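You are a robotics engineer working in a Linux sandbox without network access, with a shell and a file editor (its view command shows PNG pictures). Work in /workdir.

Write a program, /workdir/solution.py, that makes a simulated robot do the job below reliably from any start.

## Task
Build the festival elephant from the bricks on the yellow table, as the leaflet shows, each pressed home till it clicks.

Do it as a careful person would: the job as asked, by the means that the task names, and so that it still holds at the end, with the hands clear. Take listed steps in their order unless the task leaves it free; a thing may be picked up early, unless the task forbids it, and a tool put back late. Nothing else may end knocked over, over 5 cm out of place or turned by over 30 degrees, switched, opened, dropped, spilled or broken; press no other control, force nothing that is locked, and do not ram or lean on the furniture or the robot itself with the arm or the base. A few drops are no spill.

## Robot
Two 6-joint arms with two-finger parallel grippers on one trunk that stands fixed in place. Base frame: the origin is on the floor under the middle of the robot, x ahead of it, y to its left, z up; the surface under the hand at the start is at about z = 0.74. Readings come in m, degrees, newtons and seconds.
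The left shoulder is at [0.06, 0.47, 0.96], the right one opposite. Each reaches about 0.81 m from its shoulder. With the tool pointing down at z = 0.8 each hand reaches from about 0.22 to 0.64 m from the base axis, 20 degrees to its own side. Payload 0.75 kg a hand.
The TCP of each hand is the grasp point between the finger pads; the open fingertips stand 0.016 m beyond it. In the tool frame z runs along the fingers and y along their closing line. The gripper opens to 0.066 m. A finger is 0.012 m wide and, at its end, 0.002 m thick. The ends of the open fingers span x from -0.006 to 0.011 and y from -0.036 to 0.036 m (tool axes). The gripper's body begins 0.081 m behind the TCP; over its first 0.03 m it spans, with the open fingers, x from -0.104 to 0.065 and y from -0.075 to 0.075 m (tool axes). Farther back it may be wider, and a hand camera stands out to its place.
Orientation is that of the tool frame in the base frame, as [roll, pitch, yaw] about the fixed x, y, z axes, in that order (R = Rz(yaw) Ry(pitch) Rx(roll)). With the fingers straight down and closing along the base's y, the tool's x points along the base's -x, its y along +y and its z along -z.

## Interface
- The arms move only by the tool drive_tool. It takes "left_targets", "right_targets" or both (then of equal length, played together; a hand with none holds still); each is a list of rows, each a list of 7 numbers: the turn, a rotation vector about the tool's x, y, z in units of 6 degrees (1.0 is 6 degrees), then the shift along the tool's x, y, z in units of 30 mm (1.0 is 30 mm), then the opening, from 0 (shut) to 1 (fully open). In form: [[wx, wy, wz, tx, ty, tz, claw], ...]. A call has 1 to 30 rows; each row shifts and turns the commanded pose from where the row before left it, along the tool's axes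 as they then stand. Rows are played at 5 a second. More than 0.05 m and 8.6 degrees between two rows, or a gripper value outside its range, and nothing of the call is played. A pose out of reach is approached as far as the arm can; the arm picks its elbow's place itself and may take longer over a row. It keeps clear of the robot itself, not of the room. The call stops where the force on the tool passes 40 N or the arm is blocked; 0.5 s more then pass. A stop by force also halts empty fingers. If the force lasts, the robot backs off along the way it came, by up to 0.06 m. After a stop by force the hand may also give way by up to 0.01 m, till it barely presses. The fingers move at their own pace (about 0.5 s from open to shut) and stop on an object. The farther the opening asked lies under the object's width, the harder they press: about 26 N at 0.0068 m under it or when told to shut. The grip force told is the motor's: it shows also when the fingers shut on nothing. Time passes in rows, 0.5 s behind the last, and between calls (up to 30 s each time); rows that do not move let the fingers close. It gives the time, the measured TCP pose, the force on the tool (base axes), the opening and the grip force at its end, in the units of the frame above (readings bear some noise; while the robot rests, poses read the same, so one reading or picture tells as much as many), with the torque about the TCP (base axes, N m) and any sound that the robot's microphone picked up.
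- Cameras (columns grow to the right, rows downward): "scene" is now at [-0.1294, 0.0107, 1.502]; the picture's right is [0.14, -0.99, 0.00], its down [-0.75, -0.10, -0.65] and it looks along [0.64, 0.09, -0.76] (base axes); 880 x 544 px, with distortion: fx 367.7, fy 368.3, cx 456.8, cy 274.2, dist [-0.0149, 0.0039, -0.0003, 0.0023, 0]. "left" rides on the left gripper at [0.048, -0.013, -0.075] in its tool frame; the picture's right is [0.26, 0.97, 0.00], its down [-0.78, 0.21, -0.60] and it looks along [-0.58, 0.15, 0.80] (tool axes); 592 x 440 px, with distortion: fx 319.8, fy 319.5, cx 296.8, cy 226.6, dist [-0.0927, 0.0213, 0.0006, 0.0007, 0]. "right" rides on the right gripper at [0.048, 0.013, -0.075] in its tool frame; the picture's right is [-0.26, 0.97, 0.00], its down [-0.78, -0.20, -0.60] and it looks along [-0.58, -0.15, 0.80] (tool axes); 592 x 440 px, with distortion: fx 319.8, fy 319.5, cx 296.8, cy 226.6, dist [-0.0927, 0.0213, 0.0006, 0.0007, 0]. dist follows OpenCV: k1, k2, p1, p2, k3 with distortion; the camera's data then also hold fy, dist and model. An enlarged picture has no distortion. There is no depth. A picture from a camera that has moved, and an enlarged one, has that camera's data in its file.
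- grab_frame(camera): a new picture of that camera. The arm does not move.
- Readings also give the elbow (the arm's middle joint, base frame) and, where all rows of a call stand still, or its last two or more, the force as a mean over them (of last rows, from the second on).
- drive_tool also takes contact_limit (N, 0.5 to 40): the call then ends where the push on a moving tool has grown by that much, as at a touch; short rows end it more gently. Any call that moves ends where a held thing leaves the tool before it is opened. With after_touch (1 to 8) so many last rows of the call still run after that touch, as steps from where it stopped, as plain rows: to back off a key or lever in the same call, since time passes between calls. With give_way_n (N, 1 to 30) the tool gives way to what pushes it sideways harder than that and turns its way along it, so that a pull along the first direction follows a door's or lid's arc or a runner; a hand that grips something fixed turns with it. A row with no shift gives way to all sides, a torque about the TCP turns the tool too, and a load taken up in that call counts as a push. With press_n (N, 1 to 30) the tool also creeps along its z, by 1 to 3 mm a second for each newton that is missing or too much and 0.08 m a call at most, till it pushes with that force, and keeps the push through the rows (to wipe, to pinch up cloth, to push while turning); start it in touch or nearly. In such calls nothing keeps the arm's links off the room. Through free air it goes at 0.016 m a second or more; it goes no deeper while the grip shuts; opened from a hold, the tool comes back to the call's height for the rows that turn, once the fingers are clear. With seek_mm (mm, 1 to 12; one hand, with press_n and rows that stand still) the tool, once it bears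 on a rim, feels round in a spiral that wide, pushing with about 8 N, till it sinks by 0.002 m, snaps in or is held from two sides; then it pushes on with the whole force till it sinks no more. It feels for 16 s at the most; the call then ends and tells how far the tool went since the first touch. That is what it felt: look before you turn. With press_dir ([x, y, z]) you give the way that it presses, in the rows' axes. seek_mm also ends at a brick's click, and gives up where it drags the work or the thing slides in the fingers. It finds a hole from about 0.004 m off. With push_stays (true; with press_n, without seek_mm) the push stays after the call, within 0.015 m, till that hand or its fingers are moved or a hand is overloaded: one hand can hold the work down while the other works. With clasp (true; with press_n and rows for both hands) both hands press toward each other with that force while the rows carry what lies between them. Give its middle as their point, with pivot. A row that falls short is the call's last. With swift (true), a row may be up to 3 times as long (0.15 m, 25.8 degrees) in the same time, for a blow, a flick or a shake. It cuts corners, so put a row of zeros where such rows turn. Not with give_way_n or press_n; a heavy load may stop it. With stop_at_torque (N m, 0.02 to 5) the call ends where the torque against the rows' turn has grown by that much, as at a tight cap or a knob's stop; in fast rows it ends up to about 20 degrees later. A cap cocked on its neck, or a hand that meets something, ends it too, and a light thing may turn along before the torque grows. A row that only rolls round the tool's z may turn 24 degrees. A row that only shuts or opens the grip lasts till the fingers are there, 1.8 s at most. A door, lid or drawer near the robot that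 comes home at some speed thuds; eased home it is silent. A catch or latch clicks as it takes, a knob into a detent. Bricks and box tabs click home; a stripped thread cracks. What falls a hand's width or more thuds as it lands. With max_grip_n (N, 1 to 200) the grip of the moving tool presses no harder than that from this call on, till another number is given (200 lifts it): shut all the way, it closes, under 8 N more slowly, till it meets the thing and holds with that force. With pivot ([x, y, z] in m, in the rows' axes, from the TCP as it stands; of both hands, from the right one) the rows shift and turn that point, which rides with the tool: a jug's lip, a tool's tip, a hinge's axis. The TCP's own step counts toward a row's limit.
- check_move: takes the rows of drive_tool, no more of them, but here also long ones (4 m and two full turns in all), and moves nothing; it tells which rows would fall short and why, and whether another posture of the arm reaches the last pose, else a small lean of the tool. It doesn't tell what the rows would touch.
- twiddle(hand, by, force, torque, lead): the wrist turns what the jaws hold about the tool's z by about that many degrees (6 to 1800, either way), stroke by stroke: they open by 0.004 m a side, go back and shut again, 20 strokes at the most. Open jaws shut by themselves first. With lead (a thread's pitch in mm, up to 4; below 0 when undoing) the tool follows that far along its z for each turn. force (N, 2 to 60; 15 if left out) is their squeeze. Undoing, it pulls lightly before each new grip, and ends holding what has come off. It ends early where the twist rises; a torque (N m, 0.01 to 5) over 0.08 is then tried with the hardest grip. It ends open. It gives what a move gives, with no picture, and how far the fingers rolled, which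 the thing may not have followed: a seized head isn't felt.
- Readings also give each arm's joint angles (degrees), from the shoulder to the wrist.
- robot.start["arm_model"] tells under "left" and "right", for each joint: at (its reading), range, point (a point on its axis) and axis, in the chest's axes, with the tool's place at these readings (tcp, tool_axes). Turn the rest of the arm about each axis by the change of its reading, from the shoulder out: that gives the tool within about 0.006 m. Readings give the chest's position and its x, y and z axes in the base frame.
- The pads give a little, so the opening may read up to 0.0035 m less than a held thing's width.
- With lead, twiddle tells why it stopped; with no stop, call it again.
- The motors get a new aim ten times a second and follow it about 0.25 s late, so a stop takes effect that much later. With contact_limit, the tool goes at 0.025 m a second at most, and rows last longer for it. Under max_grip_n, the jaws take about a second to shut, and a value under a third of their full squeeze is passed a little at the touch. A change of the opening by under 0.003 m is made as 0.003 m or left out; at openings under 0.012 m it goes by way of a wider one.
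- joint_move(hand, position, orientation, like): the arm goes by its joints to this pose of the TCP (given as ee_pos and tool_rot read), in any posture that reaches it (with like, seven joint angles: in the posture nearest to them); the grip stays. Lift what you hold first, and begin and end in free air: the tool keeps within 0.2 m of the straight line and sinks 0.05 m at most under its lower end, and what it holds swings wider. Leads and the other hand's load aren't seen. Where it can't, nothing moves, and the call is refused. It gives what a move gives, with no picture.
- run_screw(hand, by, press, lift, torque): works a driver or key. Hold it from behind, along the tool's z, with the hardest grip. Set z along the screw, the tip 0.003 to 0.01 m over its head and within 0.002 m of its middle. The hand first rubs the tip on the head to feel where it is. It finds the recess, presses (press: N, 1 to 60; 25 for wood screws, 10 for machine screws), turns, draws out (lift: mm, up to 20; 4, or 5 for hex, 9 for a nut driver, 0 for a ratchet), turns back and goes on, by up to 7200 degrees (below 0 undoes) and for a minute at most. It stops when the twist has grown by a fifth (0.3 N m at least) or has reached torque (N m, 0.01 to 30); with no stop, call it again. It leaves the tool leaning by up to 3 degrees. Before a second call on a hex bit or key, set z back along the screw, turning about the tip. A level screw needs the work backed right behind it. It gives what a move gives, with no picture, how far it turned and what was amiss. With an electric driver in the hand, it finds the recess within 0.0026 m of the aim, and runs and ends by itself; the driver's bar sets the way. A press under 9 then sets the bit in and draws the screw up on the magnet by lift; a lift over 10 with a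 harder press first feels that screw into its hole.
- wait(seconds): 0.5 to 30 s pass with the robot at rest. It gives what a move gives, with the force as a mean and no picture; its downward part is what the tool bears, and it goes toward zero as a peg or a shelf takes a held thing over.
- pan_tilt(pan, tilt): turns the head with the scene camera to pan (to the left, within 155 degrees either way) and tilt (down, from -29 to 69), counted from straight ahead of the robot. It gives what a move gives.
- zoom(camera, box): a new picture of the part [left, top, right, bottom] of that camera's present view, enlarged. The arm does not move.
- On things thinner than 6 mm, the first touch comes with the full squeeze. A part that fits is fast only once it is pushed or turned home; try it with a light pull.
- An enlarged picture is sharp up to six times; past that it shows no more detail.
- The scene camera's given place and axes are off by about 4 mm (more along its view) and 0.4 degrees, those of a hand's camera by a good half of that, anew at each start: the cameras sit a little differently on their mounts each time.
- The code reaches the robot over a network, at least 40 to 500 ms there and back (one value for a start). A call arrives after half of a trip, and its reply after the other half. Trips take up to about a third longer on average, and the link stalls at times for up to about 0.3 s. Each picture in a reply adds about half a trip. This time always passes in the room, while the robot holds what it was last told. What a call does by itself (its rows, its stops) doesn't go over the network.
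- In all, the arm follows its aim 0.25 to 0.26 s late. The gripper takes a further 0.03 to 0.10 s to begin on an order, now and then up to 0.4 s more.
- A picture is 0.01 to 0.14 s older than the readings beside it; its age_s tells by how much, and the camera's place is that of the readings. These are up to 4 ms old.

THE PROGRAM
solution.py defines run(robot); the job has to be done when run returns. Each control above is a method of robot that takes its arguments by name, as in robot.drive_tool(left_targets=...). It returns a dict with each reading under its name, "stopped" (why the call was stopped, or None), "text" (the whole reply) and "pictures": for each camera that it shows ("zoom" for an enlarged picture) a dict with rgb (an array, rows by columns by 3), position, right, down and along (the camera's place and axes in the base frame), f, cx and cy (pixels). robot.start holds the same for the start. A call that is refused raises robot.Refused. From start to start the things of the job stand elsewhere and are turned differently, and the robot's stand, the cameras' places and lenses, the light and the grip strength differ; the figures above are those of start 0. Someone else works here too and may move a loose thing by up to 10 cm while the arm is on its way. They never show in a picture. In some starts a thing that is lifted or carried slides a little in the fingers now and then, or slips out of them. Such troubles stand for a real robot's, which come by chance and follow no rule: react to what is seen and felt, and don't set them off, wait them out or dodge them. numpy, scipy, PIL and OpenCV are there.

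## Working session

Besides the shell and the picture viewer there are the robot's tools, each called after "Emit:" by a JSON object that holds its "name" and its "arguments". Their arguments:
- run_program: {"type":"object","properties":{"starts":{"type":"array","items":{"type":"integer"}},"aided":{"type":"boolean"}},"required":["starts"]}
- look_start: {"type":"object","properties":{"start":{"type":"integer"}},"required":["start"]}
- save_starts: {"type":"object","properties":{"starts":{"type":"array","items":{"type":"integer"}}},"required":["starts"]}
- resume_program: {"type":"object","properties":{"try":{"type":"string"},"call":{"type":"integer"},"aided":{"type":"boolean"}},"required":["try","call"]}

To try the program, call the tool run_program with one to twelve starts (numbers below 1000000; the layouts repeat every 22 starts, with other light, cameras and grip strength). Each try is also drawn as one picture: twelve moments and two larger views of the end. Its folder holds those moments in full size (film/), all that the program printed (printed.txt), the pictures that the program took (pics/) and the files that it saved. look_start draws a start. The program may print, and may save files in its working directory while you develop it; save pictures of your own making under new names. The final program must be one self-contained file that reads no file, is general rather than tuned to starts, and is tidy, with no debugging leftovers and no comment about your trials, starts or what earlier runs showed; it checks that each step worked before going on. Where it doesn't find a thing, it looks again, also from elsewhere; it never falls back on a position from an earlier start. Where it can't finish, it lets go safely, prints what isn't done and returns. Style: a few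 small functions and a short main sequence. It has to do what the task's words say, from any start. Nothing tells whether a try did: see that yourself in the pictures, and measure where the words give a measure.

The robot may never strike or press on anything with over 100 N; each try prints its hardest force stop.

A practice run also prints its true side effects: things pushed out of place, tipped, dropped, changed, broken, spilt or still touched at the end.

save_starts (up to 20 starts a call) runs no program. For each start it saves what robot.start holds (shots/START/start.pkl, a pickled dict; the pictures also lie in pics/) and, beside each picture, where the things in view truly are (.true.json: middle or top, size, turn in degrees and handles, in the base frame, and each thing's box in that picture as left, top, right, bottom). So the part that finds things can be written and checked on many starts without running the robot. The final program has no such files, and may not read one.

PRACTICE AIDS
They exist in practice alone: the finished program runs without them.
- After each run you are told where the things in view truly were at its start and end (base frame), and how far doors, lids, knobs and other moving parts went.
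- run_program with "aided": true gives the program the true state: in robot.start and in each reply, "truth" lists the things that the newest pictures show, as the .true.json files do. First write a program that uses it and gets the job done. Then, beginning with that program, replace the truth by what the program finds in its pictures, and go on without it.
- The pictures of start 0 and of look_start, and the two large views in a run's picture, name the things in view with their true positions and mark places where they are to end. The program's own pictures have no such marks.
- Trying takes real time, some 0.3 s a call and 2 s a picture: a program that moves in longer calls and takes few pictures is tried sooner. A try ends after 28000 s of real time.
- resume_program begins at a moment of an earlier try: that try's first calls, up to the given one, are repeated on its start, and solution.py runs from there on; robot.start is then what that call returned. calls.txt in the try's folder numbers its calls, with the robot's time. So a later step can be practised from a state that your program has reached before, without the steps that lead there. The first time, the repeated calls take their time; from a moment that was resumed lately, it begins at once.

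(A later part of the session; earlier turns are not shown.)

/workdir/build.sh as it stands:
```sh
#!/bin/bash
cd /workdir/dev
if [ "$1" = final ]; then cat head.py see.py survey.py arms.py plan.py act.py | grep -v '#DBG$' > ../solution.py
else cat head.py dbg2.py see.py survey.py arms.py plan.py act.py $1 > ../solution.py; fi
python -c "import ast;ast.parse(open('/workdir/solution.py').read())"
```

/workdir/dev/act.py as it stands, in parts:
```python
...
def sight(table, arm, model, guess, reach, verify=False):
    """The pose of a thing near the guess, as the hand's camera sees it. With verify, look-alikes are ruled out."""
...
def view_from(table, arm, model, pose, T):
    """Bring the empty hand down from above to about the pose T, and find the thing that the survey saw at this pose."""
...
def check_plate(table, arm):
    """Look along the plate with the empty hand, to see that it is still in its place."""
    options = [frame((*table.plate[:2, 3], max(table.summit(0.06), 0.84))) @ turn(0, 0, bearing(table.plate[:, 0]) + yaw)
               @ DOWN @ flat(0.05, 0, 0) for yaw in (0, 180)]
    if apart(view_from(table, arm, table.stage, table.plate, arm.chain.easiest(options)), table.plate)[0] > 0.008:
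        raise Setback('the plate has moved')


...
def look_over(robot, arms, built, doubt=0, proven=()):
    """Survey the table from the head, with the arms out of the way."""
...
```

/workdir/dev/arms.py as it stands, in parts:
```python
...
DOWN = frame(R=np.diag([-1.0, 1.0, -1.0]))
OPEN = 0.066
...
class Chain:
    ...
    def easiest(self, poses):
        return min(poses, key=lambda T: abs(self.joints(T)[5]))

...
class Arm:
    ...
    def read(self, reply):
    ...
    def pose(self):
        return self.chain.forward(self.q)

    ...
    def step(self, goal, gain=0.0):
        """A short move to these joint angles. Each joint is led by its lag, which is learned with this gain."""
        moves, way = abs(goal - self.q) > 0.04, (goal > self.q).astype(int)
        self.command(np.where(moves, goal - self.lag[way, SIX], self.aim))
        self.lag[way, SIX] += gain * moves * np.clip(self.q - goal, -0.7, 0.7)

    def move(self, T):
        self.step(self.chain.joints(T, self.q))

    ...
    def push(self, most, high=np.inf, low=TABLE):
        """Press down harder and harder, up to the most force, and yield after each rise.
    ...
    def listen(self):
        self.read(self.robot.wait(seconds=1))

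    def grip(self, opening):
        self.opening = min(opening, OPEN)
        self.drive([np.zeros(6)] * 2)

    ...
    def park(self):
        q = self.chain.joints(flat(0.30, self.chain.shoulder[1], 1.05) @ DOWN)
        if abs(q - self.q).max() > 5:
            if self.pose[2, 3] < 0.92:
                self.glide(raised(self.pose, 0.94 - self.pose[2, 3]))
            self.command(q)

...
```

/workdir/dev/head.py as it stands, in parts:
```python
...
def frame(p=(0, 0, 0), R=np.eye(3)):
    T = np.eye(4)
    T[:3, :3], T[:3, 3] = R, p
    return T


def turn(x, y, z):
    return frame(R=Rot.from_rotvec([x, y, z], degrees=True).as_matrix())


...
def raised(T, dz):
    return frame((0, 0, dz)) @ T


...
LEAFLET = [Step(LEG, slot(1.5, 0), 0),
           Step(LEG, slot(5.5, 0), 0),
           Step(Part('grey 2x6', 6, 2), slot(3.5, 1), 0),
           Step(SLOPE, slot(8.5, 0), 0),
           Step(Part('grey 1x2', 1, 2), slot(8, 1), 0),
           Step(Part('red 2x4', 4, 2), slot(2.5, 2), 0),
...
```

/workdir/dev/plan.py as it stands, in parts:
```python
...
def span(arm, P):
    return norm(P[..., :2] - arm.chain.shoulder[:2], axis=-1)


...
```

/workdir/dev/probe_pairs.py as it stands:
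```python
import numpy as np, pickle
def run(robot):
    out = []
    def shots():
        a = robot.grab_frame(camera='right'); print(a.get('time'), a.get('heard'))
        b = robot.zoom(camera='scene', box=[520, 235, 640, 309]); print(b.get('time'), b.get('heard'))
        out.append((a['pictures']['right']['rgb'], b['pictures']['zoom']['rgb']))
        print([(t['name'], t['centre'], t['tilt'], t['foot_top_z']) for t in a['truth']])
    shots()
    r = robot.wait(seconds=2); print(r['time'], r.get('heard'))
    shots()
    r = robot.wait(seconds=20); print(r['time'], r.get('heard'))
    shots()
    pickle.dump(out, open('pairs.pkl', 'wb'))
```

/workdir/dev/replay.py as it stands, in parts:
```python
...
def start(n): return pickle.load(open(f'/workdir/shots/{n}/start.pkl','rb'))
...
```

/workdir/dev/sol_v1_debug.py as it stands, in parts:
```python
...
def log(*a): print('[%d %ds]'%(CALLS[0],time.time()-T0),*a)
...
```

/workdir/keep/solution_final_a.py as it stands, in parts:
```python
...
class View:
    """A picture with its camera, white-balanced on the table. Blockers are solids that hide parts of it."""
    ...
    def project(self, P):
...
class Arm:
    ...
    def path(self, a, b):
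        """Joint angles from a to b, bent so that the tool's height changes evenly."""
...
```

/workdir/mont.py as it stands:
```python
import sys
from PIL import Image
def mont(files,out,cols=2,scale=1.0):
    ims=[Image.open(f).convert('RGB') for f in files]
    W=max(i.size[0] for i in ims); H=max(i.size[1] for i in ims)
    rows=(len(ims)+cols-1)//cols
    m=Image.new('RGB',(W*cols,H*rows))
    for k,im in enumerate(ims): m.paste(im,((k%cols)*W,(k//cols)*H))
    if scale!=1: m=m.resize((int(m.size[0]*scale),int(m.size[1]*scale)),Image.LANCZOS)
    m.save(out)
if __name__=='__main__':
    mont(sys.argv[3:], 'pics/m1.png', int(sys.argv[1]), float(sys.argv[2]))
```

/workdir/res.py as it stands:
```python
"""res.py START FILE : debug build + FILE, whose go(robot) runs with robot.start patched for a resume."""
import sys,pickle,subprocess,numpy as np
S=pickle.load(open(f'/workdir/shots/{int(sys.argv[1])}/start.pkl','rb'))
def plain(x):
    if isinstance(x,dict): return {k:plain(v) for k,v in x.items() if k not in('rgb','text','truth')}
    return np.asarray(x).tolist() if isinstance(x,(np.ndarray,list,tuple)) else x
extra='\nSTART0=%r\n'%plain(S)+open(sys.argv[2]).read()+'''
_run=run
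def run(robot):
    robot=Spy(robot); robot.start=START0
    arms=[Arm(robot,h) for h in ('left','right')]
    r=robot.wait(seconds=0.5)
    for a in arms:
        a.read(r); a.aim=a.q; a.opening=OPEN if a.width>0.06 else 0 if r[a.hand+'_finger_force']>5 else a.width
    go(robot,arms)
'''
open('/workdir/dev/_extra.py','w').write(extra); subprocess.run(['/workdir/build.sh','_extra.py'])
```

Emit:
{"name": "resume_program", "arguments": {"try": "069_start2202", "call": 749, "aided": true}}

```text
start 2202: the program ran to its end; ended at 724 s after 8 calls; force stops 0; side effects: elephant is still touched; picture: runs/088_start2202/film.png
truly, at the start (base frame, m): green base plate middle [0.439, -0.247, 0.745], turned -105.0 degrees; grey two-by-two brick middle [0.599, 0.141, 0.752], turned 63.0 degrees; grey two-by-two brick middle [0.577, -0.164, 0.752], turned -54.0 degrees; grey two-by-six brick middle [0.474, 0.311, 0.752], turned 111.0 degrees; grey two-by-two sloped brick middle [0.569, 0.246, 0.752], turned -70.0 degrees; grey one-by-two brick middle [0.359, 0.421, 0.752], turned -140.0 degrees; red two-by-four brick middle [0.497, -0.056, 0.752], turned -106.0 degrees; grey two-by-four brick middle [0.474, 0.073, 0.752], turned -173.0 degrees; pink two-by-four brick middle [0.347, 0.184, 0.752], turned -22.0 degrees; grey two-by-two sloped brick middle [0.389, 0.022, 0.752], turned -11.0 degrees; blue two-by-two brick middle [0.624, 0.255, 0.752], turned 79.0 degrees; orange round brick middle [0.548, 0.055, 0.752], turned -28.0 degrees
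truly, at the end (base frame, m): green base plate middle [0.434, -0.248, 0.745], turned -106.0 degrees; grey two-by-two brick middle [0.438, -0.233, 0.758], turned 74.0 degrees; grey two-by-two brick middle [0.421, -0.294, 0.758], turned -16.0 degrees; grey two-by-six brick middle [0.43, -0.263, 0.777], turned 74.0 degrees; grey two-by-two sloped brick middle [0.447, -0.202, 0.816], turned 74.0 degrees; grey one-by-two brick middle [0.449, -0.194, 0.777], turned 164.0 degrees; red two-by-four brick middle [0.425, -0.279, 0.796], turned -106.0 degrees; grey two-by-four brick middle [0.443, -0.217, 0.797], turned 74.0 degrees; pink two-by-four brick middle [0.438, -0.233, 0.816], turned 164.0 degrees; grey two-by-two sloped brick middle [0.451, -0.186, 0.758], turned 74.0 degrees; blue two-by-two brick middle [0.425, -0.279, 0.818], turned 74.0 degrees; orange round brick middle [0.548, 0.055, 0.752], turned -28.0 degrees
rick', [0.438, -0.233, 0.758], 0, [0.746, 0.77]), ('grey two-by-two brick', [0.421, -0.294, 0.758], 0, [0.746, 0.77]), ('grey two-by-six brick', [0.43, -0.263, 0.777], 0, [0.766, 0.789]), ('grey two-by-two sloped brick', [0.447, -0.202, 0.816], 1, [0.804, 0.828]), ('grey one-by-two brick', [0.449, -0.194, 0.777], 0, [0.766, 0.789]), ('red two-by-four brick', [0.425, -0.279, 0.796], 0, [0.785, 0.808]), ('grey two-by-four brick', [0.443, -0.217, 0.797], 0, [0.785, 0.808]), ('pink two-by-four brick', [0.438, -0.233, 0.816], 0, [0.804, 0.828]), ('grey two-by-two sloped brick', [0.451, -0.186, 0.758], 0, [0.746, 0.77]), ('blue two-by-two brick', [0.425, -0.279, 0.818], 1, [0.806, 0.83]), ('orange round brick', [0.548, 0.055, 0.752], 0, [0.74, 0.763])]
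702.2 pop
None None
None None
[('green base plate', [0.434, -0.248, 0.745], 0, [0.74, 0.751]), ('grey two-by-two brick', [0.438, -0.233, 0.758], 0, [0.746, 0.77]), ('grey two-by-two brick', [0.421, -0.294, 0.758], 0, [0.746, 0.77]), ('grey two-by-six brick', [0.43, -0.263, 0.777], 0, [0.766, 0.789]), ('grey two-by-two sloped brick', [0.447, -0.202, 0.816], 1, [0.804, 0.828]), ('grey one-by-two brick', [0.449, -0.194, 0.777], 0, [0.766, 0.789]), ('red two-by-four brick', [0.425, -0.279, 0.796], 0, [0.785, 0.808]), ('grey two-by-four brick', [0.443, -0.217, 0.797], 0, [0.785, 0.808]), ('pink two-by-four brick', [0.438, -0.233, 0.816], 0, [0.804, 0.828]), ('grey two-by-two sloped brick', [0.451, -0.186, 0.758], 0, [0.746, 0.77]), ('blue two-by-two brick', [0.425, -0.279, 0.818], 1, [0.806, 0.83]), ('orange round brick', [0.548, 0.055, 0.752], 0, [0.74, 0.763])]
723.2 None
None None
None None
[('green base plate', [0.434, -0.248, 0.745], 0, [0.74, 0.751]), ('grey two-by-two brick', [0.438, -0.233, 0.758], 0, [0.746, 0.77]), ('grey two-by-two brick', [0.421, -0.294, 0.758], 0, [0.746, 0.77]), ('grey two-by-six brick', [0.43, -0.263, 0.777], 0, [0.766, 0.789]), ('grey two-by-two sloped brick', [0.447, -0.202, 0.816], 1, [0.804, 0.828]), ('grey one-by-two brick', [0.449, -0.194, 0.777], 0, [0.766, 0.789]), ('red two-by-four brick', [0.425, -0.279, 0.796], 0, [0.785, 0.808]), ('grey two-by-four brick', [0.443, -0.217, 0.797], 0, [0.785, 0.808]), ('pink two-by-four brick', [0.438, -0.233, 0.816], 0, [0.804, 0.828]), ('grey two-by-two sloped brick', [0.451, -0.186, 0.758], 0, [0.746, 0.77]), ('blue two-by-two brick', [0.425, -0.279, 0.818], 1, [0.806, 0.83]), ('orange round brick', [0.548, 0.055, 0.752], 0, [0.74, 0.763])]
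```

```bash
cd /workdir && cp solution.py dev/probe_pairs.py; cp keep/solution_final_a.py solution.py; d=$(ls -d runs/*_start2202 | tail -1); python - $d <<'EOF'
import sys,pickle,numpy as np,cv2
from PIL import Image
o=pickle.load(open(sys.argv[1]+'/pairs.pkl','rb'))
rows=[]
for c in (0,1):
    a,b,e=[cv2.resize(np.asarray(o[k][c]),(640,440)).astype(np.float32) for k in range(3)]
    f=lambda x:cv2.GaussianBlur(x/x.mean((0,1))*128,(0,0),1.2)
    rows.append(np.hstack([a,np.clip(128+5*(f(b)-f(a)),0,255),np.clip(128+5*(f(e)-f(b)),0,255)]))
Image.fromarray(np.vstack(rows).astype(np.uint8)).save('pics/popdiff.png')
EOF
```

```text
(no output)
```

View /workdir/pics/popdiff.png

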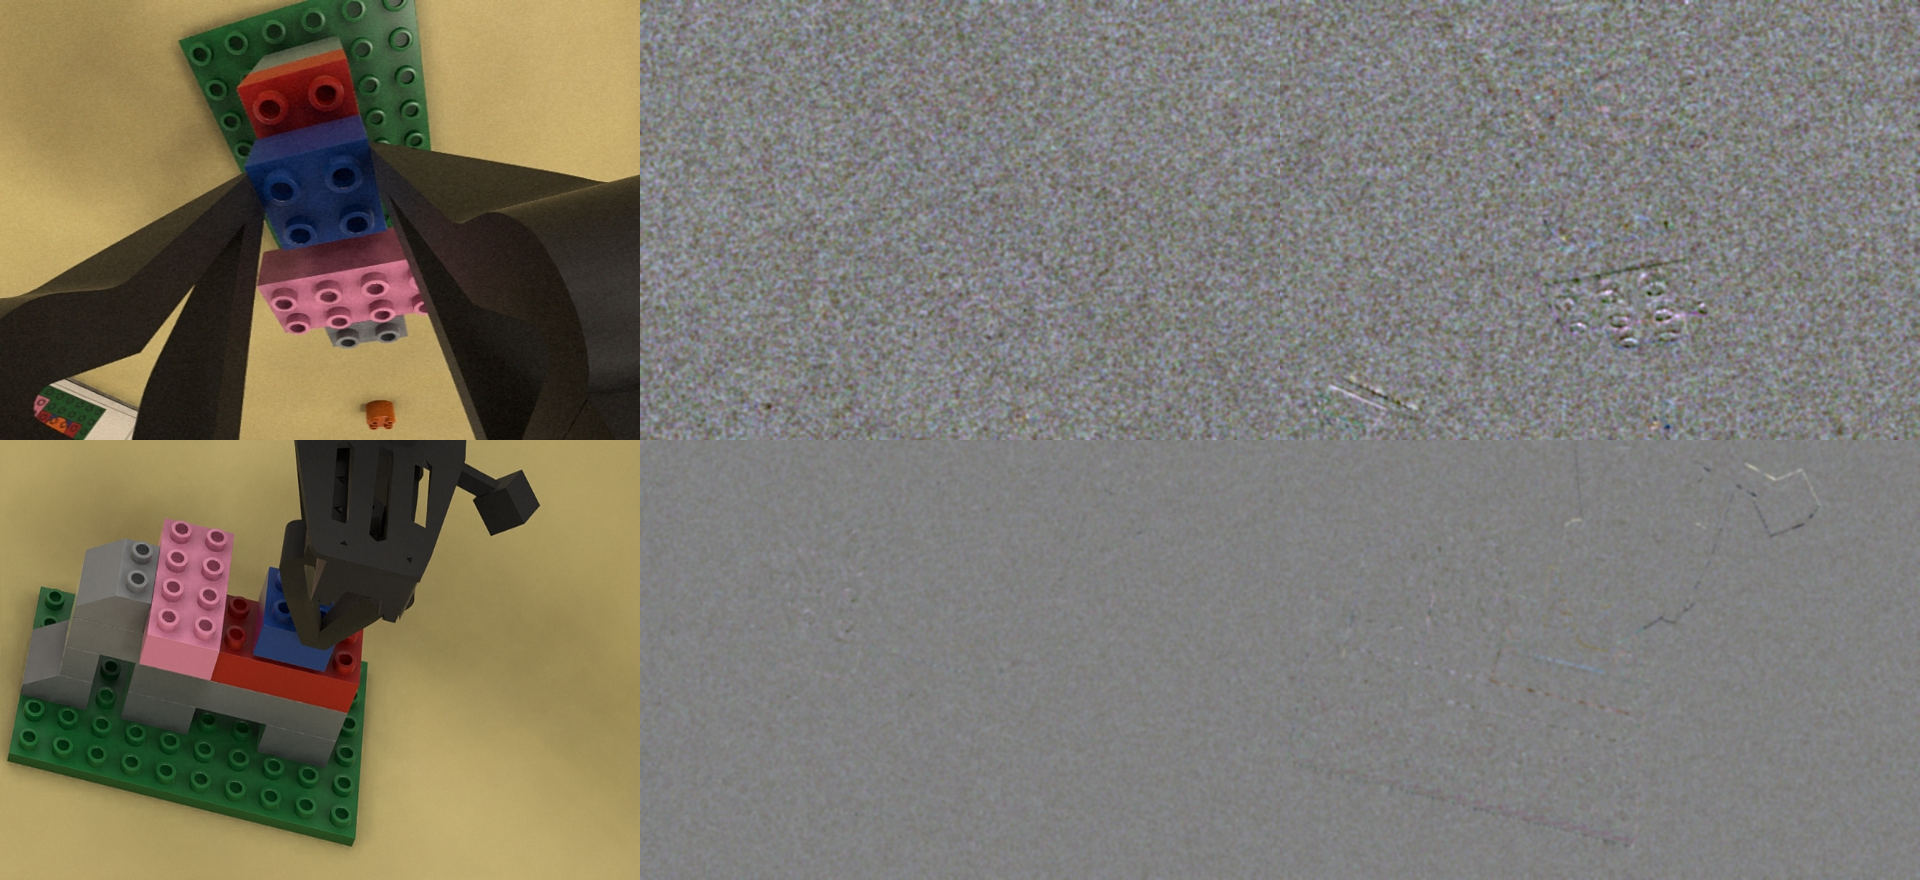

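```bash
cd /workdir && python - <<'EOF'
import pickle,numpy as np,cv2
from PIL import Image
o=pickle.load(open('runs/088_start2202/pairs.pkl','rb'))
a,b,e=[np.asarray(o[k][1]).astype(np.float32) for k in range(3)]
print(a.shape)
s=a.shape[1]/640; t=a.shape[0]/440
crop=lambda x:cv2.resize(x[int(60*t):int(290*t),int(0*s):int(260*s)],None,fx=2,fy=2,interpolation=cv2.INTER_CUBIC)
f=lambda x:cv2.GaussianBlur(x/x.mean((0,1))*128,(0,0),1.3)
d=lambda p,q:np.repeat(np.clip(128+25*(f(p)-f(q)).mean(2,keepdims=True),0,255),3,2)
Image.fromarray(np.clip(np.hstack([crop(a),crop(d(b,a)),crop(d(e,b))]),0,255).astype(np.uint8)).save('pics/popdiff2.png')
EOF
```

```text
(542, 880, 3)
```

View /workdir/pics/popdiff2.png

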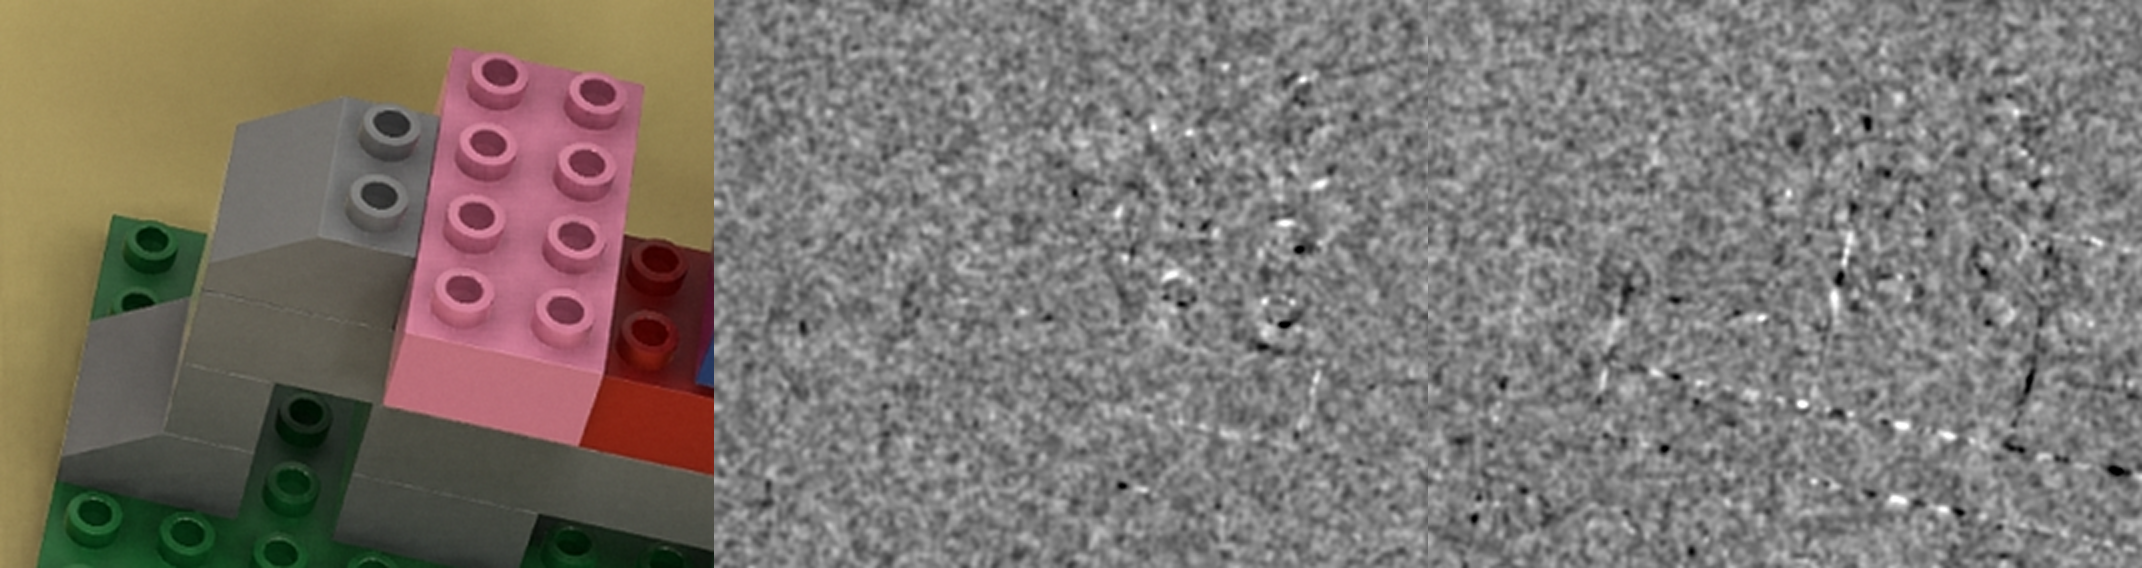

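```bash
cd /workdir && cat > dev/r20.py <<'EOF'
def firm(table, arm, step, dx):
    holds = [step.slot @ frame(step.part.studs.mean(0) + (dx, 0, 0.018)) @ turn(0, 0, yaw) @ DOWN for yaw in (0, 180)]
    hold = inv(table.plate) @ arm.chain.easiest([table.plate @ H for H in holds])
    plate = view_from(table, arm, table.stage, table.plate, raised(table.plate @ hold, 0.06))
    arm.move(raised(plate @ hold, 0.035))
    plate = sight(table, arm, table.stage, plate, 0.02)
    T = plate @ hold
    arm.grip(0.014)
    arm.click = np.inf
    arm.move(raised(T, 0.012))
    arm.move(T)
    with suppress(Setback):
        list(arm.push(30))
    arm.listen()
    arm.move(raised(T, 0.035))
    arm.grip(OPEN)
    log('DONE', step.part.name, dx)

def go(robot, arms):
    table = look_over(robot, arms, 11, 2)
    arm = min(arms, key=lambda a: span(a, table.plate[:3, 3]))
    with suppress(Setback):
        check_plate(table, arm)
    for dx in (0.012, -0.012, 0):
        firm(table, arm, LEAFLET[7], dx)
    arm.park()
    print(''.join(l for l in open('log.txt') if 'sight' not in l))
EOF
python res.py 2202 dev/r20.py
```

```text
(no output)
```

Emit:
{"name": "resume_program", "arguments": {"try": "069_start2202", "call": 868}}

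```text
start 2202: the program crashed; ended at 829 s after 35 calls; force stops 0; side effects: none; picture: runs/089_start2202/film.png
truly, at the start (base frame, m): green base plate middle [0.439, -0.247, 0.745], turned -105.0 degrees; grey two-by-two brick middle [0.599, 0.141, 0.752], turned 63.0 degrees; grey two-by-two brick middle [0.577, -0.164, 0.752], turned -54.0 degrees; grey two-by-six brick middle [0.474, 0.311, 0.752], turned 111.0 degrees; grey two-by-two sloped brick middle [0.569, 0.246, 0.752], turned -70.0 degrees; grey one-by-two brick middle [0.359, 0.421, 0.752], turned -140.0 degrees; red two-by-four brick middle [0.497, -0.056, 0.752], turned -106.0 degrees; grey two-by-four brick middle [0.474, 0.073, 0.752], turned -173.0 degrees; pink two-by-four brick middle [0.347, 0.184, 0.752], turned -22.0 degrees; grey two-by-two sloped brick middle [0.389, 0.022, 0.752], turned -11.0 degrees; blue two-by-two brick middle [0.624, 0.255, 0.752], turned 79.0 degrees; orange round brick middle [0.548, 0.055, 0.752], turned -28.0 degrees
truly, at the end (base frame, m): green base plate middle [0.453, -0.26, 0.745], turned -111.0 degrees; grey two-by-two brick middle [0.459, -0.245, 0.758], turned 69.0 degrees; grey two-by-two brick middle [0.436, -0.305, 0.758], turned -21.0 degrees; grey two-by-six brick middle [0.447, -0.275, 0.777], turned 69.0 degrees; grey two-by-two sloped brick middle [0.47, -0.215, 0.816], turned 69.0 degrees; grey one-by-two brick middle [0.473, -0.208, 0.777], turned 159.0 degrees; red two-by-four brick middle [0.441, -0.29, 0.796], turned -111.0 degrees; grey two-by-four brick middle [0.464, -0.23, 0.796], turned 69.0 degrees; pink two-by-four brick middle [0.428, -0.218, 0.782], turned -13.0 degrees; grey two-by-two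 sloped brick middle [0.476, -0.2, 0.758], turned 69.0 degrees; blue two-by-two brick middle [0.441, -0.29, 0.816], turned 69.0 degrees; orange round brick middle [0.441, -0.29, 0.835], turned -21.0 degrees
Traceback (most recent call last):
  File "solution.py", line 1711, in run
    go(robot,arms)
    ~~^^^^^^^^^^^^
  File "solution.py", line 1700, in go
    firm(table, arm, LEAFLET[7], dx)
    ~~~~^^^^^^^^^^^^^^^^^^^^^^^^^^^^
  File "solution.py", line 1679, in firm
    plate = view_from(table, arm, table.stage, table.plate, raised(table.plate @ hold, 0.06))
  File "solution.py", line 1246, in view_from
    seen = sight(table, arm, model, pose, 0.035, verify=not table.over_plate(pose[:3, 3]))
  File "solution.py", line 1236, in sight
    raise Setback(f'the {part.name} is not where it was seen')
<run_path>.Setback: the green plate is not where it was seen
```

```bash
cd /workdir && cp keep/solution_final_a.py solution.py
```

```text
(no output)
```

```bash
cd /workdir && cat runs/089_start2202/log.txt | cut -c1-150; sed -n 560,640p runs/069_start2202/calls.txt | awk '{printf "%s:%s:%s ", $1,$2,substr($4,1,4)}'
```

```text
[10 635s] SURVEY 11 plate q 0.82 [ 0.435 -0.25 ] 0 [] unknown []
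[12 638s] sight green plate 0.81 (10.0 -6.7 2.4 | -3.2 -3.5 0.2)
[12 638s]   bias [ 0.8  0.1  0.4  4.7  1.3 -1.1] [ 14.5 -15.9  -0.4]
[14 641s] sight green plate 0.79 (-5.6 6.2 1.1 | -0.1 0.0 0.1)
[16 644s] sight green plate 0.81 (-0.4 -0.3 0.1 | 0.0 -0.0 -0.0)
[20 646s] press 7 [ 0.1 -0.2  1.8] 99.4
[21 648s] press 13 [0.6 0.6 9.8] 99.2
[22 650s] press 19 [ 2.8  1.7 18.1] 99.1
[23 652s] press 25 [ 2.1  0.2 21. ] 98.9
[24 654s] HEARD pop
[24 654s] press 31 [-0.3  0.5 25.1] 98.4
[25 656s] press 37 [0.3 1.  0.4] 71.0
[26 657s] press 43 [-0.5 -1.1  0.5] 64.9
[27 657s] press 49 [-0.3  0.1  0.2] 60.5
[28 658s] press 55 [-0.1 -0.9  0.9] 54.8
[29 658s] press 61 [-0.8 -0.3  1.3] 49.6
[33 661s] DONE pink 2x4 0.012
[35 667s] sight green plate 0.15 (2.9 -4.8 -0.5 | 1.7 5.7 -0.5)
560:520.9:driv 561:522.7:driv 562:524.9:join 563:525.0:grab 564:525.2:zoom 565:525.3:zoom 566:525.5:zoom 567:525.7:zoom 568:525.9:zoom 569:526.0:zoom 570:526.2:zoom 571:526.4:zoom 572:529.3:join 573:529.4:grab 574:531.9:join 575:532.9:driv 576:533.0:grab 577:534.5:driv 578:534.6:grab 579:535.7:join 580:536.0:grab 581:538.0:driv 582:544.2:driv 583:544.3:grab 584:546.2:join 585:546.3:grab 586:547.5:join 587:548.3:join 588:548.4:grab 589:549.6:join 590:550.5:join 591:550.6:grab 592:551.7:join 593:552.6:join 594:552.8:grab 595:553.9:join 596:554.7:join 597:556.3:wait 598:556.4:grab 599:557.5:join 600:558.4:join 601:559.4:driv 602:560.2:join 603:561.4:driv 604:562.4:driv 605:563.6:driv 606:564.9:driv 607:566.5:join 608:566.6:grab 609:566.7:zoom 610:566.9:zoom 611:567.1:zoom 612:567.2:zoom 613:567.4:zoom 614:567.6:zoom 615:567.8:zoom 616:567.9:zoom 617:571.5:join 618:572.9:driv 619:573.0:grab 620:574.4:driv 621:574.5:grab 622:575.6:join 623:575.7:grab 624:578.1:driv 625:582.4:driv 626:582.5:grab 627:583.4:join 628:584.2:join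 629:585.4:driv 630:586.2:join 631:587.4:driv 632:588.5:driv 633:589.7:driv 634:591.5:driv 635:593.5:join 636:593.6:grab 637:593.8:zoom 638:594.0:zoom 639:594.2:zoom 640:594.3:zoom 
```

```bash
cd /workdir && sed -e 's/arms, 11, 2/arms, 10, 2/' -e 's/for dx in (0.012, -0.012, 0):/for k in (7, 8):/' -e 's/LEAFLET\[7\], dx)/LEAFLET[k], 0)/' dev/r20.py > dev/r21.py && cat > dev/r22.py <<'EOF'
def go(robot, arms):
    table = look_over(robot, arms, 8, 2)
    step = LEAFLET[7]
    arm = min(arms, key=lambda a: span(a, table.plate[:3, 3]))
    B = table.plate @ step.slot
    hold = inv(B) @ arm.chain.easiest([B @ frame(step.part.studs.mean(0) + (0.02, 0, 0.018)) @ turn(0, 0, yaw) @ DOWN for yaw in (0, 180)])
    B = view_from(table, arm, step.part.model, B, raised(B @ hold, 0.06))
    arm.move(raised(B @ hold, 0.035))
    T = sight(table, arm, step.part.model, B, 0.02) @ hold
    arm.grip(0.014)
    arm.move(raised(T, 0.012))
    arm.move(T)
    with suppress(Setback):
        any(arm.pose[2, 3] < T[2, 3] - 0.015 for _ in arm.push(35))
    arm.listen()
    arm.move(raised(T, 0.035))
    arm.park()
    print(open('log.txt').read())
EOF
python res.py 2202 dev/r21.py
```

```text
(no output)
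```

Emit:
{"name": "resume_program", "arguments": {"try": "069_start2202", "call": 757}}

```text
start 2202: the program ran to its end; ended at 753 s after 50 calls; force stops 0; side effects: none; picture: runs/090_start2202/film.png
truly, at the start (base frame, m): green base plate middle [0.439, -0.247, 0.745], turned -105.0 degrees; grey two-by-two brick middle [0.599, 0.141, 0.752], turned 63.0 degrees; grey two-by-two brick middle [0.577, -0.164, 0.752], turned -54.0 degrees; grey two-by-six brick middle [0.474, 0.311, 0.752], turned 111.0 degrees; grey two-by-two sloped brick middle [0.569, 0.246, 0.752], turned -70.0 degrees; grey one-by-two brick middle [0.359, 0.421, 0.752], turned -140.0 degrees; red two-by-four brick middle [0.497, -0.056, 0.752], turned -106.0 degrees; grey two-by-four brick middle [0.474, 0.073, 0.752], turned -173.0 degrees; pink two-by-four brick middle [0.347, 0.184, 0.752], turned -22.0 degrees; grey two-by-two sloped brick middle [0.389, 0.022, 0.752], turned -11.0 degrees; blue two-by-two brick middle [0.624, 0.255, 0.752], turned 79.0 degrees; orange round brick middle [0.548, 0.055, 0.752], turned -28.0 degrees
truly, at the end (base frame, m): green base plate middle [0.434, -0.248, 0.745], turned -106.0 degrees; grey two-by-two brick middle [0.439, -0.232, 0.758], turned 74.0 degrees; grey two-by-two brick middle [0.421, -0.294, 0.758], turned -16.0 degrees; grey two-by-six brick middle [0.43, -0.263, 0.777], turned 74.0 degrees; grey two-by-two sloped brick middle [0.447, -0.202, 0.816], turned 74.0 degrees; grey one-by-two brick middle [0.449, -0.194, 0.777], turned 164.0 degrees; red two-by-four brick middle [0.426, -0.279, 0.796], turned -106.0 degrees; grey two-by-four brick middle [0.443, -0.217, 0.797], turned 74.0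 degrees; pink two-by-four brick middle [0.439, -0.232, 0.816], turned 164.0 degrees; grey two-by-two sloped brick middle [0.452, -0.186, 0.758], turned 74.0 degrees; blue two-by-two brick middle [0.426, -0.279, 0.816], turned 74.0 degrees; orange round brick middle [0.548, 0.055, 0.752], turned -28.0 degrees
[12 596s] SURVEY 10 plate q 0.82 [ 0.434 -0.251] 1 [] unknown []
[14 599s]   bias [ 0.8  0.1  0.4  4.7  1.3 -1.1] [ 14.9 -16.5  -0.4]
[22 608s] press 7 [ 0.2 -0.2  2.4] 99.3
[23 610s] press 13 [-0.4 -0.4 12.6] 99.2
[24 611s] press 19 [ 0.6  0.4 17. ] 98.9
[25 613s] press 25 [ 0.9  0.2 26.9] 98.9
[26 614s] press 31 [ 1.  -1.6 28.2] 98.8
[27 615s] press 37 [ 1.5  0.5 36.2] 98.5
[31 621s] DONE pink 2x4 0
[39 629s] press 7 [ 0.6 -0.1  1.8] 99.1
[40 630s] press 13 [ 1.5  1.1 13.1] 98.7
[41 632s] press 19 [ 2.6  1.7 18.7] 98.7
[42 633s] press 25 [ 3.5  1.4 24.4] 98.6
[43 635s] press 31 [ 3.3  2.7 30. ] 98.3
[44 636s] press 37 [ 6.4  3.1 33.4] 98.2
[48 643s] DONE grey slope 0
```

```bash
cd /workdir && python res.py 456 dev/r22.py
```

```text
(no output)
```

Emit:
{"name": "resume_program", "arguments": {"try": "057_start456", "call": 773}}

```text
start 456: the program ran to its end; ended at 725 s after 26 calls; force stops 0; side effects: none; picture: runs/091_start456/film.png
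truly, at the start (base frame, m): green base plate middle [0.307, -0.08, 0.745], turned -82.0 degrees; grey two-by-two brick middle [0.545, 0.442, 0.752], turned 137.0 degrees; grey two-by-two brick middle [0.301, 0.236, 0.752], turned 114.0 degrees; grey two-by-six brick middle [0.453, 0.18, 0.752], turned -63.0 degrees; grey two-by-two sloped brick middle [0.348, 0.451, 0.752], turned -5.0 degrees; grey one-by-two brick middle [0.498, 0.561, 0.752], turned 22.0 degrees; red two-by-four brick middle [0.683, 0.179, 0.752], turned -55.0 degrees; grey two-by-four brick middle [0.467, 0.286, 0.752], turned -31.0 degrees; pink two-by-four brick middle [0.542, -0.077, 0.752], turned -49.0 degrees; grey two-by-two sloped brick middle [0.671, 0.316, 0.752], turned 154.0 degrees; blue two-by-two brick middle [0.602, 0.291, 0.752], turned -96.0 degrees; orange round brick middle [0.527, 0.135, 0.752], turned -15.0 degrees
truly, at the end (base frame, m): green base plate middle [0.392, -0.202, 0.745], turned -84.0 degrees; grey two-by-two brick middle [0.39, -0.186, 0.758], turned -174.0 degrees; grey two-by-two brick middle [0.397, -0.25, 0.758], turned -174.0 degrees; grey two-by-six brick middle [0.393, -0.218, 0.777], turned -84.0 degrees; grey two-by-two sloped brick middle [0.385, -0.138, 0.758], turned 96.0 degrees; grey one-by-two brick middle [0.385, -0.146, 0.777], turned 6.0 degrees; red two-by-four brick middle [0.395, -0.234, 0.797], turned 96.0 degrees; grey two-by-four brick middle [0.388, -0.17, 0.797], turned -84.0 degrees; pink two-by-four brick middle [0.39, -0.186, 0.816], turned 6.0 degrees; grey two-by-two sloped brick middle [0.671, 0.316, 0.752], turned 154.0 degrees; blue two-by-two brick middle [0.602, 0.291, 0.752], turned -96.0 degrees; orange round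 brick middle [0.527, 0.135, 0.752], turned -15.0 degrees
[13 13s] SURVEY 8 plate q 0.80 [ 0.388 -0.197] 3 [] unknown []
[15 16s] sight pink 2x4 0.84 (-1.0 -2.4 -3.8 | 1.7 2.0 -3.8)
[15 16s]   bias [ 1.1  0.1 -0.3 -2.9 -0.2 -1.4] [-4.2  2.5  2.3]
[17 17s] sight pink 2x4 0.86 (0.5 -0.8 -2.3 | 0.2 0.0 -0.1)
[20 20s] HEARD click
[21 21s] press 7 [-2.  -1.7 13.5] 107.2
```

```bash
cd /workdir && cp keep/solution_final_a.py solution.py
```

```text
(no output)
```

```bash
cd /workdir && ls shots | sort -n | tr '\n' ' '; python mont.py 2 1 shots/2202/pics/000_right.png shots/2202/pics/000_left.png shots/3320/pics/000_right.png shots/3320/pics/000_left.png; cat shots/2202/pics/000_right.json; grep -n "class View" -A62 solution.py; grep -n "^def camera" -A6 solution.py
```

```text
0 1 2 3 4 5 6 7 8 9 10 11 12 13 14 15 16 17 18 19 20 21 88 89 93 96 100 101 220 221 222 223 224 225 226 227 228 229 230 231 232 233 234 235 236 237 238 239 242 243 244 245 246 247 248 249 250 251 252 253 254 255 256 257 258 259 260 261 264 265 266 267 268 269 270 271 272 273 274 275 276 277 278 279 280 281 282 283 286 287 288 289 290 291 292 293 294 295 296 297 298 299 300 301 302 303 304 305 441 444 456 1102 1118 2202 2204 3320 {"position": [0.3725, -0.255, 1.0717], "right": [0.2552, 0.9669, -0.0114], "down": [0.784, -0.2, 0.5878], "along": [0.566, -0.1589, -0.809], "f": 319.8, "cx": 296.8, "cy": 226.6, "fy": 319.5, "dist": [-0.0927, 0.0213, 0.0006, 0.0007, 0], "model": "radial", "age_s": 0.025}248:class View:
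249-    """A picture with its camera, white-balanced on the table. Blockers are solids that hide parts of it."""
250-
251-    def __init__(self, pic, blockers=(), correction=np.eye(4)):
252-        self.rgb, self.blockers = pic['rgb'], list(blockers)
253-        self.f, self.c = np.array([pic['f'], pic.get('fy', pic['f'])]), np.array([pic['cx'], pic['cy']])
254-        self.dist = np.array(pic.get('dist', np.zeros(5)), float)
255-        self.eye, self.inverse = (correction @ camera(pic))[:3, 3], inv(correction @ camera(pic))
256-        self.log = cv2.GaussianBlur(np.log(self.rgb.astype(np.float32) + 25), (0, 0), 0.8)
257-        few = self.log[::8, ::8]
258-        table = few[tints(few) == TINT['table']]
259-        if len(table) > 200:
260-            self.log[..., [0, 2]] -= np.median(chroma(table), 0) - TINTS['table']
261-
262-    def project(self, P):
263-        Q = carry(self.inverse, P)
264-        z = np.maximum(Q[..., 2], 1e-3)
265-        x, y = np.clip(Q[..., 0] / z, -2, 2), np.clip(Q[..., 1] / z, -2, 2)
266-        k1, k2, p1, p2, _ = self.dist
267-        r = x * x + y * y
268-        k = 1 + k1 * r + k2 * r * r
269-        return np.stack([x * k + 2 * p1 * x * y + p2 * (r + 2 * x * x),
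270-                         y * k + p1 * (r + 2 * y * y) + 2 * p2 * x * y], -1) * self.f + self.c
271-
272-    def inside(self, uv, margin=3):
273-        return ((uv > margin) & (uv < np.array(self.rgb.shape[1::-1]) - 1 - margin)).all(-1)
274-
275-    def shows(self, P, margin=3):
276-        return self.inside(self.project(P), margin) & ~hidden(self.eye, P, self.blockers)
277-
278-    def sample(self, uv):
279-        uv = uv.astype(np.float32)
280-        return cv2.remap(self.log, uv[..., 0], uv[..., 1], cv2.INTER_LINEAR, borderMode=cv2.BORDER_REPLICATE)
281-
282-
283-def visible(view, model, T):
284-    return np.flatnonzero(model.seen(carry(inv(T), view.eye)) & view.shows(carry(T, model.points)))
285-
286-
287-def outline(view, model, T, i):
288-    P = carry(T, model.points[i])
289-    uv = view.project(P)
290-    t = view.project(P + model.tangents[i] @ T[:3, :3].T * 1e-4) - uv
291-    t /= norm(t, axis=1, keepdims=True) + 1e-12
292-    return P, uv, t, np.c_[-t[:, 1], t[:, 0]]
293-
294-
295-def support(view, uv, t, n):
296-    """From -1 to 1: whether the picture has an edge along t at these points."""
297-    across, along = (((view.sample(uv + d) - view.sample(uv - d)) ** 2).sum(-1) for d in (n, t))
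298-    return (across - along) / (across + along + 0.004)
299-
300-
301-def quality(view, model, T, only=None):
302-    """From 0 to 1: how well the picture bears out the visible edges and stud rims (of one part only, if given)."""
303-    i = visible(view, model, T)
304-    i = i if only is None else i[model.owner[i] == only]
305-    if len(i) < 12:
306-        return 0.0
307-    _, uv, t, n = outline(view, model, T, i)
308-    s = support(view, uv[None], t, n)[0]
309-    return np.mean([s[k].sum() / (k.sum() + 5) for k in (model.ring[i], ~model.ring[i])])
310-
236:def camera(pic):
237-    return frame(pic['position'], Rot.from_matrix(np.c_[pic['right'], pic['down'], pic['along']]).as_matrix())
238-
239-
240-def chroma(log):
241-    return log[..., [0, 2]] - log[..., 1:2]
242-
```

View /workdir/pics/m1.png

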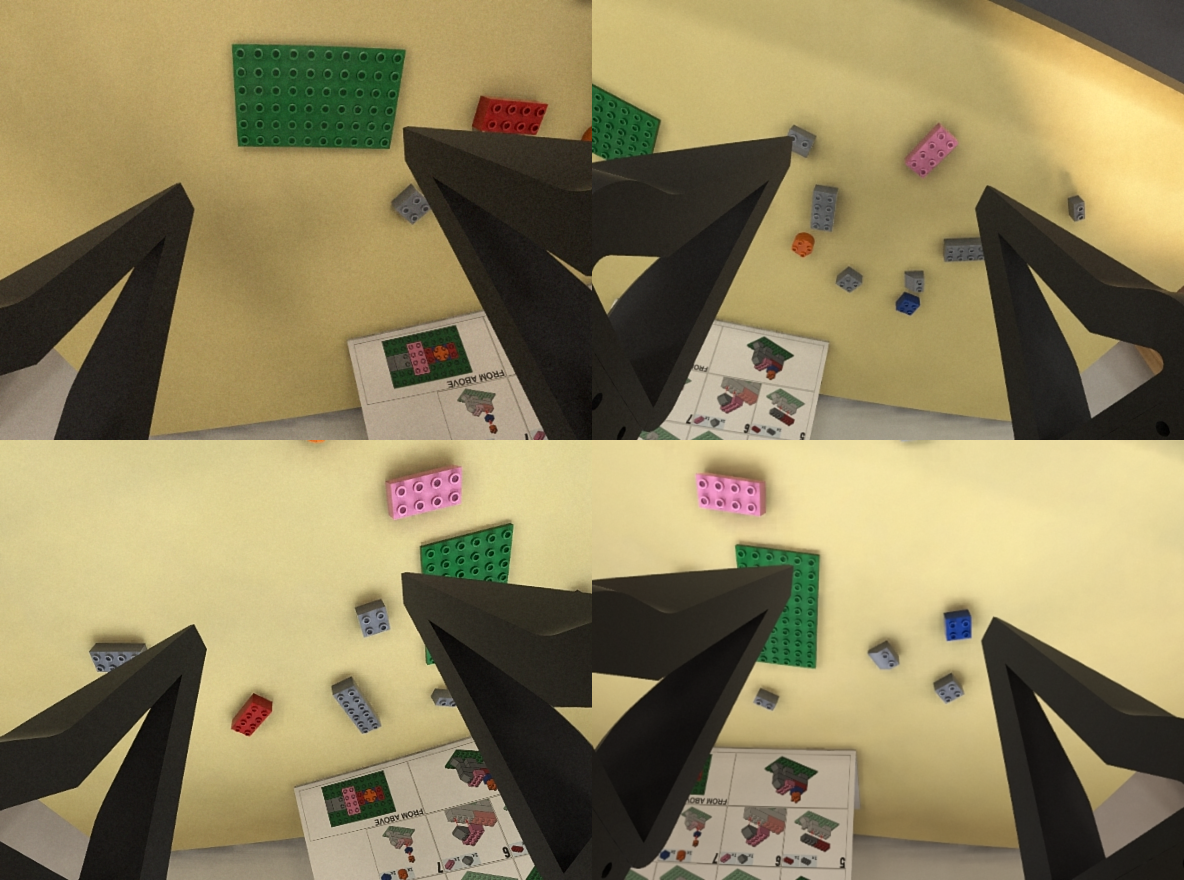

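```bash
cd /workdir && cat > dev/t92.py <<'EOF'
import sys,glob,pickle,os
sys.path.insert(0,'/workdir')
import importlib.util
spec=importlib.util.spec_from_file_location('S','/workdir/keep/solution_final_a.py'); S=importlib.util.module_from_spec(spec); spec.loader.exec_module(S)
globals().update({k:v for k,v in S.__dict__.items() if not k.startswith('__')})
from scipy.optimize import least_squares
np.set_printoptions(precision=1,suppress=True,linewidth=200)
R=[]
for d in sorted(glob.glob('shots/*'),key=lambda s:int(s[6:])):
    st=pickle.load(open(d+'/start.pkl','rb'))
    for h in ('left','right'):
        pic=st['pictures'][h]
        told=frame(st[h+'_ee_pos'],Rot.from_euler('xyz',st[h+'_tool_rot'],degrees=True).as_matrix())
        view=View(pic,(),inv(told))
        g=view.log.mean(-1)
        tips=np.array([[0.006,s*0.0335,0.018] for s in (-1,1)])
        root=np.array([[0.008,s*0.040,-0.012] for s in (-1,1)])
        uv0=view.project(tips); r0=view.project(root).astype(int)
        dark=np.percentile(g,10)
        m=(g<(dark+np.percentile(g,75))/2-0.15)&(np.ptp(view.log,axis=-1)<0.4)
        m=cv2.morphologyEx(m.astype(np.uint8),cv2.MORPH_OPEN,np.ones((3,3)))
        n,lab,stats,_=cv2.connectedComponentsWithStats(m)
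        big=np.isin(lab,[i for i in range(1,n) if stats[i,4]>5000])
        P=np.argwhere(big)[:,::-1]
        uv=[]
        for k in (0,1):
            near=P[norm(P-uv0[k],axis=1)<50]
            way=np.array([0.5*(1-2*k),-1.0])
            uv.append(near[np.argmax(near@way)])
        uv=np.array(uv)
        f=least_squares(lambda t:(view.project(tips+t)-uv).ravel(),np.zeros(3))
        R.append((int(d[6:]),h,f.x*1000,norm(f.fun)))
X=np.array([r[2] for r in R]); e=np.array([r[3] for r in R]); ok=e<4
print(len(R),ok.sum(),'median',np.median(X[ok],0),'sd',X[ok].std(0))
print(np.percentile(X[ok],[0,2,10,50,90,98,100],axis=0))
ran={}
for d in glob.glob('runs/0[56]*_start*'):
    if os.path.exists(d+'/printed.txt'): ran.setdefault(int(d.split('start')[1]),[]).append('built' in open(d+'/printed.txt').read())
for r in sorted((r for r in R if r[3]<4),key=lambda r:r[2][2])[:8]+sorted((r for r in R if r[3]<4),key=lambda r:r[2][2])[-8:]+[r for r in R if r[0] in(2202,3320,456)]: print(r[0],r[1],r[2],round(r[3],1),ran.get(r[0]))
EOF
python dev/t92.py
```

```text
Traceback (most recent call last):
  File "/workdir/dev/t92.py", line 29, in <module>
    uv.append(near[np.argmax(near@way)])
                   ~~~~~~~~~^^^^^^^^^^
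ValueError: attempt to get argmax of an empty sequence
```

```bash
cd /workdir && sed -i 's/uv.append(near\[np.argmax(near@way)\])/uv.append(near[np.argmax(near@way)] if len(near) else (0,0))/; s/np.ptp(view.log,axis=-1)<0.4/np.ptp(view.log,axis=-1)<0.55/' dev/t92.py && python dev/t92.py; sed -n 218,247p solution.py
```

```text
232 226 median [ 1.8 -0.  -1.5] sd [2.  1.6 2.4]
[[-2.8 -4.6 -7.5]
 [-1.8 -3.4 -6.4]
 [-0.7 -2.  -4.4]
 [ 1.8 -0.  -1.5]
 [ 4.2  2.1  1.6]
 [ 6.   3.4  3.2]
 [ 8.6  5.4  4.8]]
229 left [ 3.  -4.6 -7.5] 3.6 None
2202 right [ 5.4  0.4 -7.2] 0.1 [True]
280 left [ 5.  -0.1 -7.2] 1.0 [True]
243 right [ 5.5  2.  -6.5] 0.7 None
272 left [ 3.4  0.4 -6.5] 1.2 None
264 right [ 3.8  1.1 -6.3] 0.7 None
295 left [ 4.3 -2.6 -6.3] 0.7 None
21 right [ 4.7  1.5 -5.8] 0.6 [True, True]
291 left [-1.5  4.3  2.7] 1.4 None
255 right [1.4 0.9 2.8] 2.2 None
294 right [-0.9 -0.9  3. ] 0.3 [True]
1102 right [-2.8  1.6  3.3] 0.1 [False, False, False, False, False, True, False, False]
456 right [-0.8 -0.6  3.5] 0.4 [True]
261 right [-1.5  0.1  4.3] 0.3 None
2202 left [-2.5  0.4  4.5] 2.3 [True]
265 right [ 0.1 -0.4  4.8] 1.1 None
456 left [ 3.1 -1.8 -1.4] 0.7 [True]
456 right [-0.8 -0.6  3.5] 0.4 [True]
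2202 left [-2.5  0.4  4.5] 2.3 [True]
2202 right [ 5.4  0.4 -7.2] 0.1 [True]
3320 left [ 2.1 -0.   2.2] 1.9 [True]
3320 right [ 1.1  0.8 -1.5] 0.8 [True]

TINTS = {'table': (0.08, -0.45), 'grey': (0.0, 0.0), 'pink': (0.45, 0.2), 'red': (1.15, -0.05),
         'orange': (0.65, -0.9), 'blue': (-0.55, 0.6), 'green': (-0.8, -0.5)}
TINT = {name: i for i, name in enumerate(TINTS)}
# How far a fit may stray from its guess: three turns (radians) and three shifts (m).
ON_TABLE = np.array([0.01, 0.01, 1, 0.1, 0.1, 0.003])
LOOSE = np.array([0.07, 0.07, 1, 0.1, 0.1, 0.01])
ASLANT = np.array([0.3, 0.3, 1, 0.1, 0.1, 0.02])
NEAR = np.array([0.05, 0.05, 0.05, 0.004, 0.004, 0.004])
FIRM = np.array([0.002, 0.002, 1, 0.1, 0.1, 0.0005])  # a tumbled brick may show just one plain face
Fit = namedtuple('Fit', 'quality pose')
Rival = namedtuple('Rival', 'lead part offset')  # lead: in evidence; offset: its pose in the frame of the part it rivals


def best(fits):
    return max(fits, key=lambda fit: fit.quality)


def camera(pic):
    return frame(pic['position'], Rot.from_matrix(np.c_[pic['right'], pic['down'], pic['along']]).as_matrix())


def chroma(log):
    return log[..., [0, 2]] - log[..., 1:2]


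def tints(log):
    return ((chroma(log)[..., None, :] - np.array(list(TINTS.values()), np.float32)) ** 2).sum(-1).argmin(-1)
```

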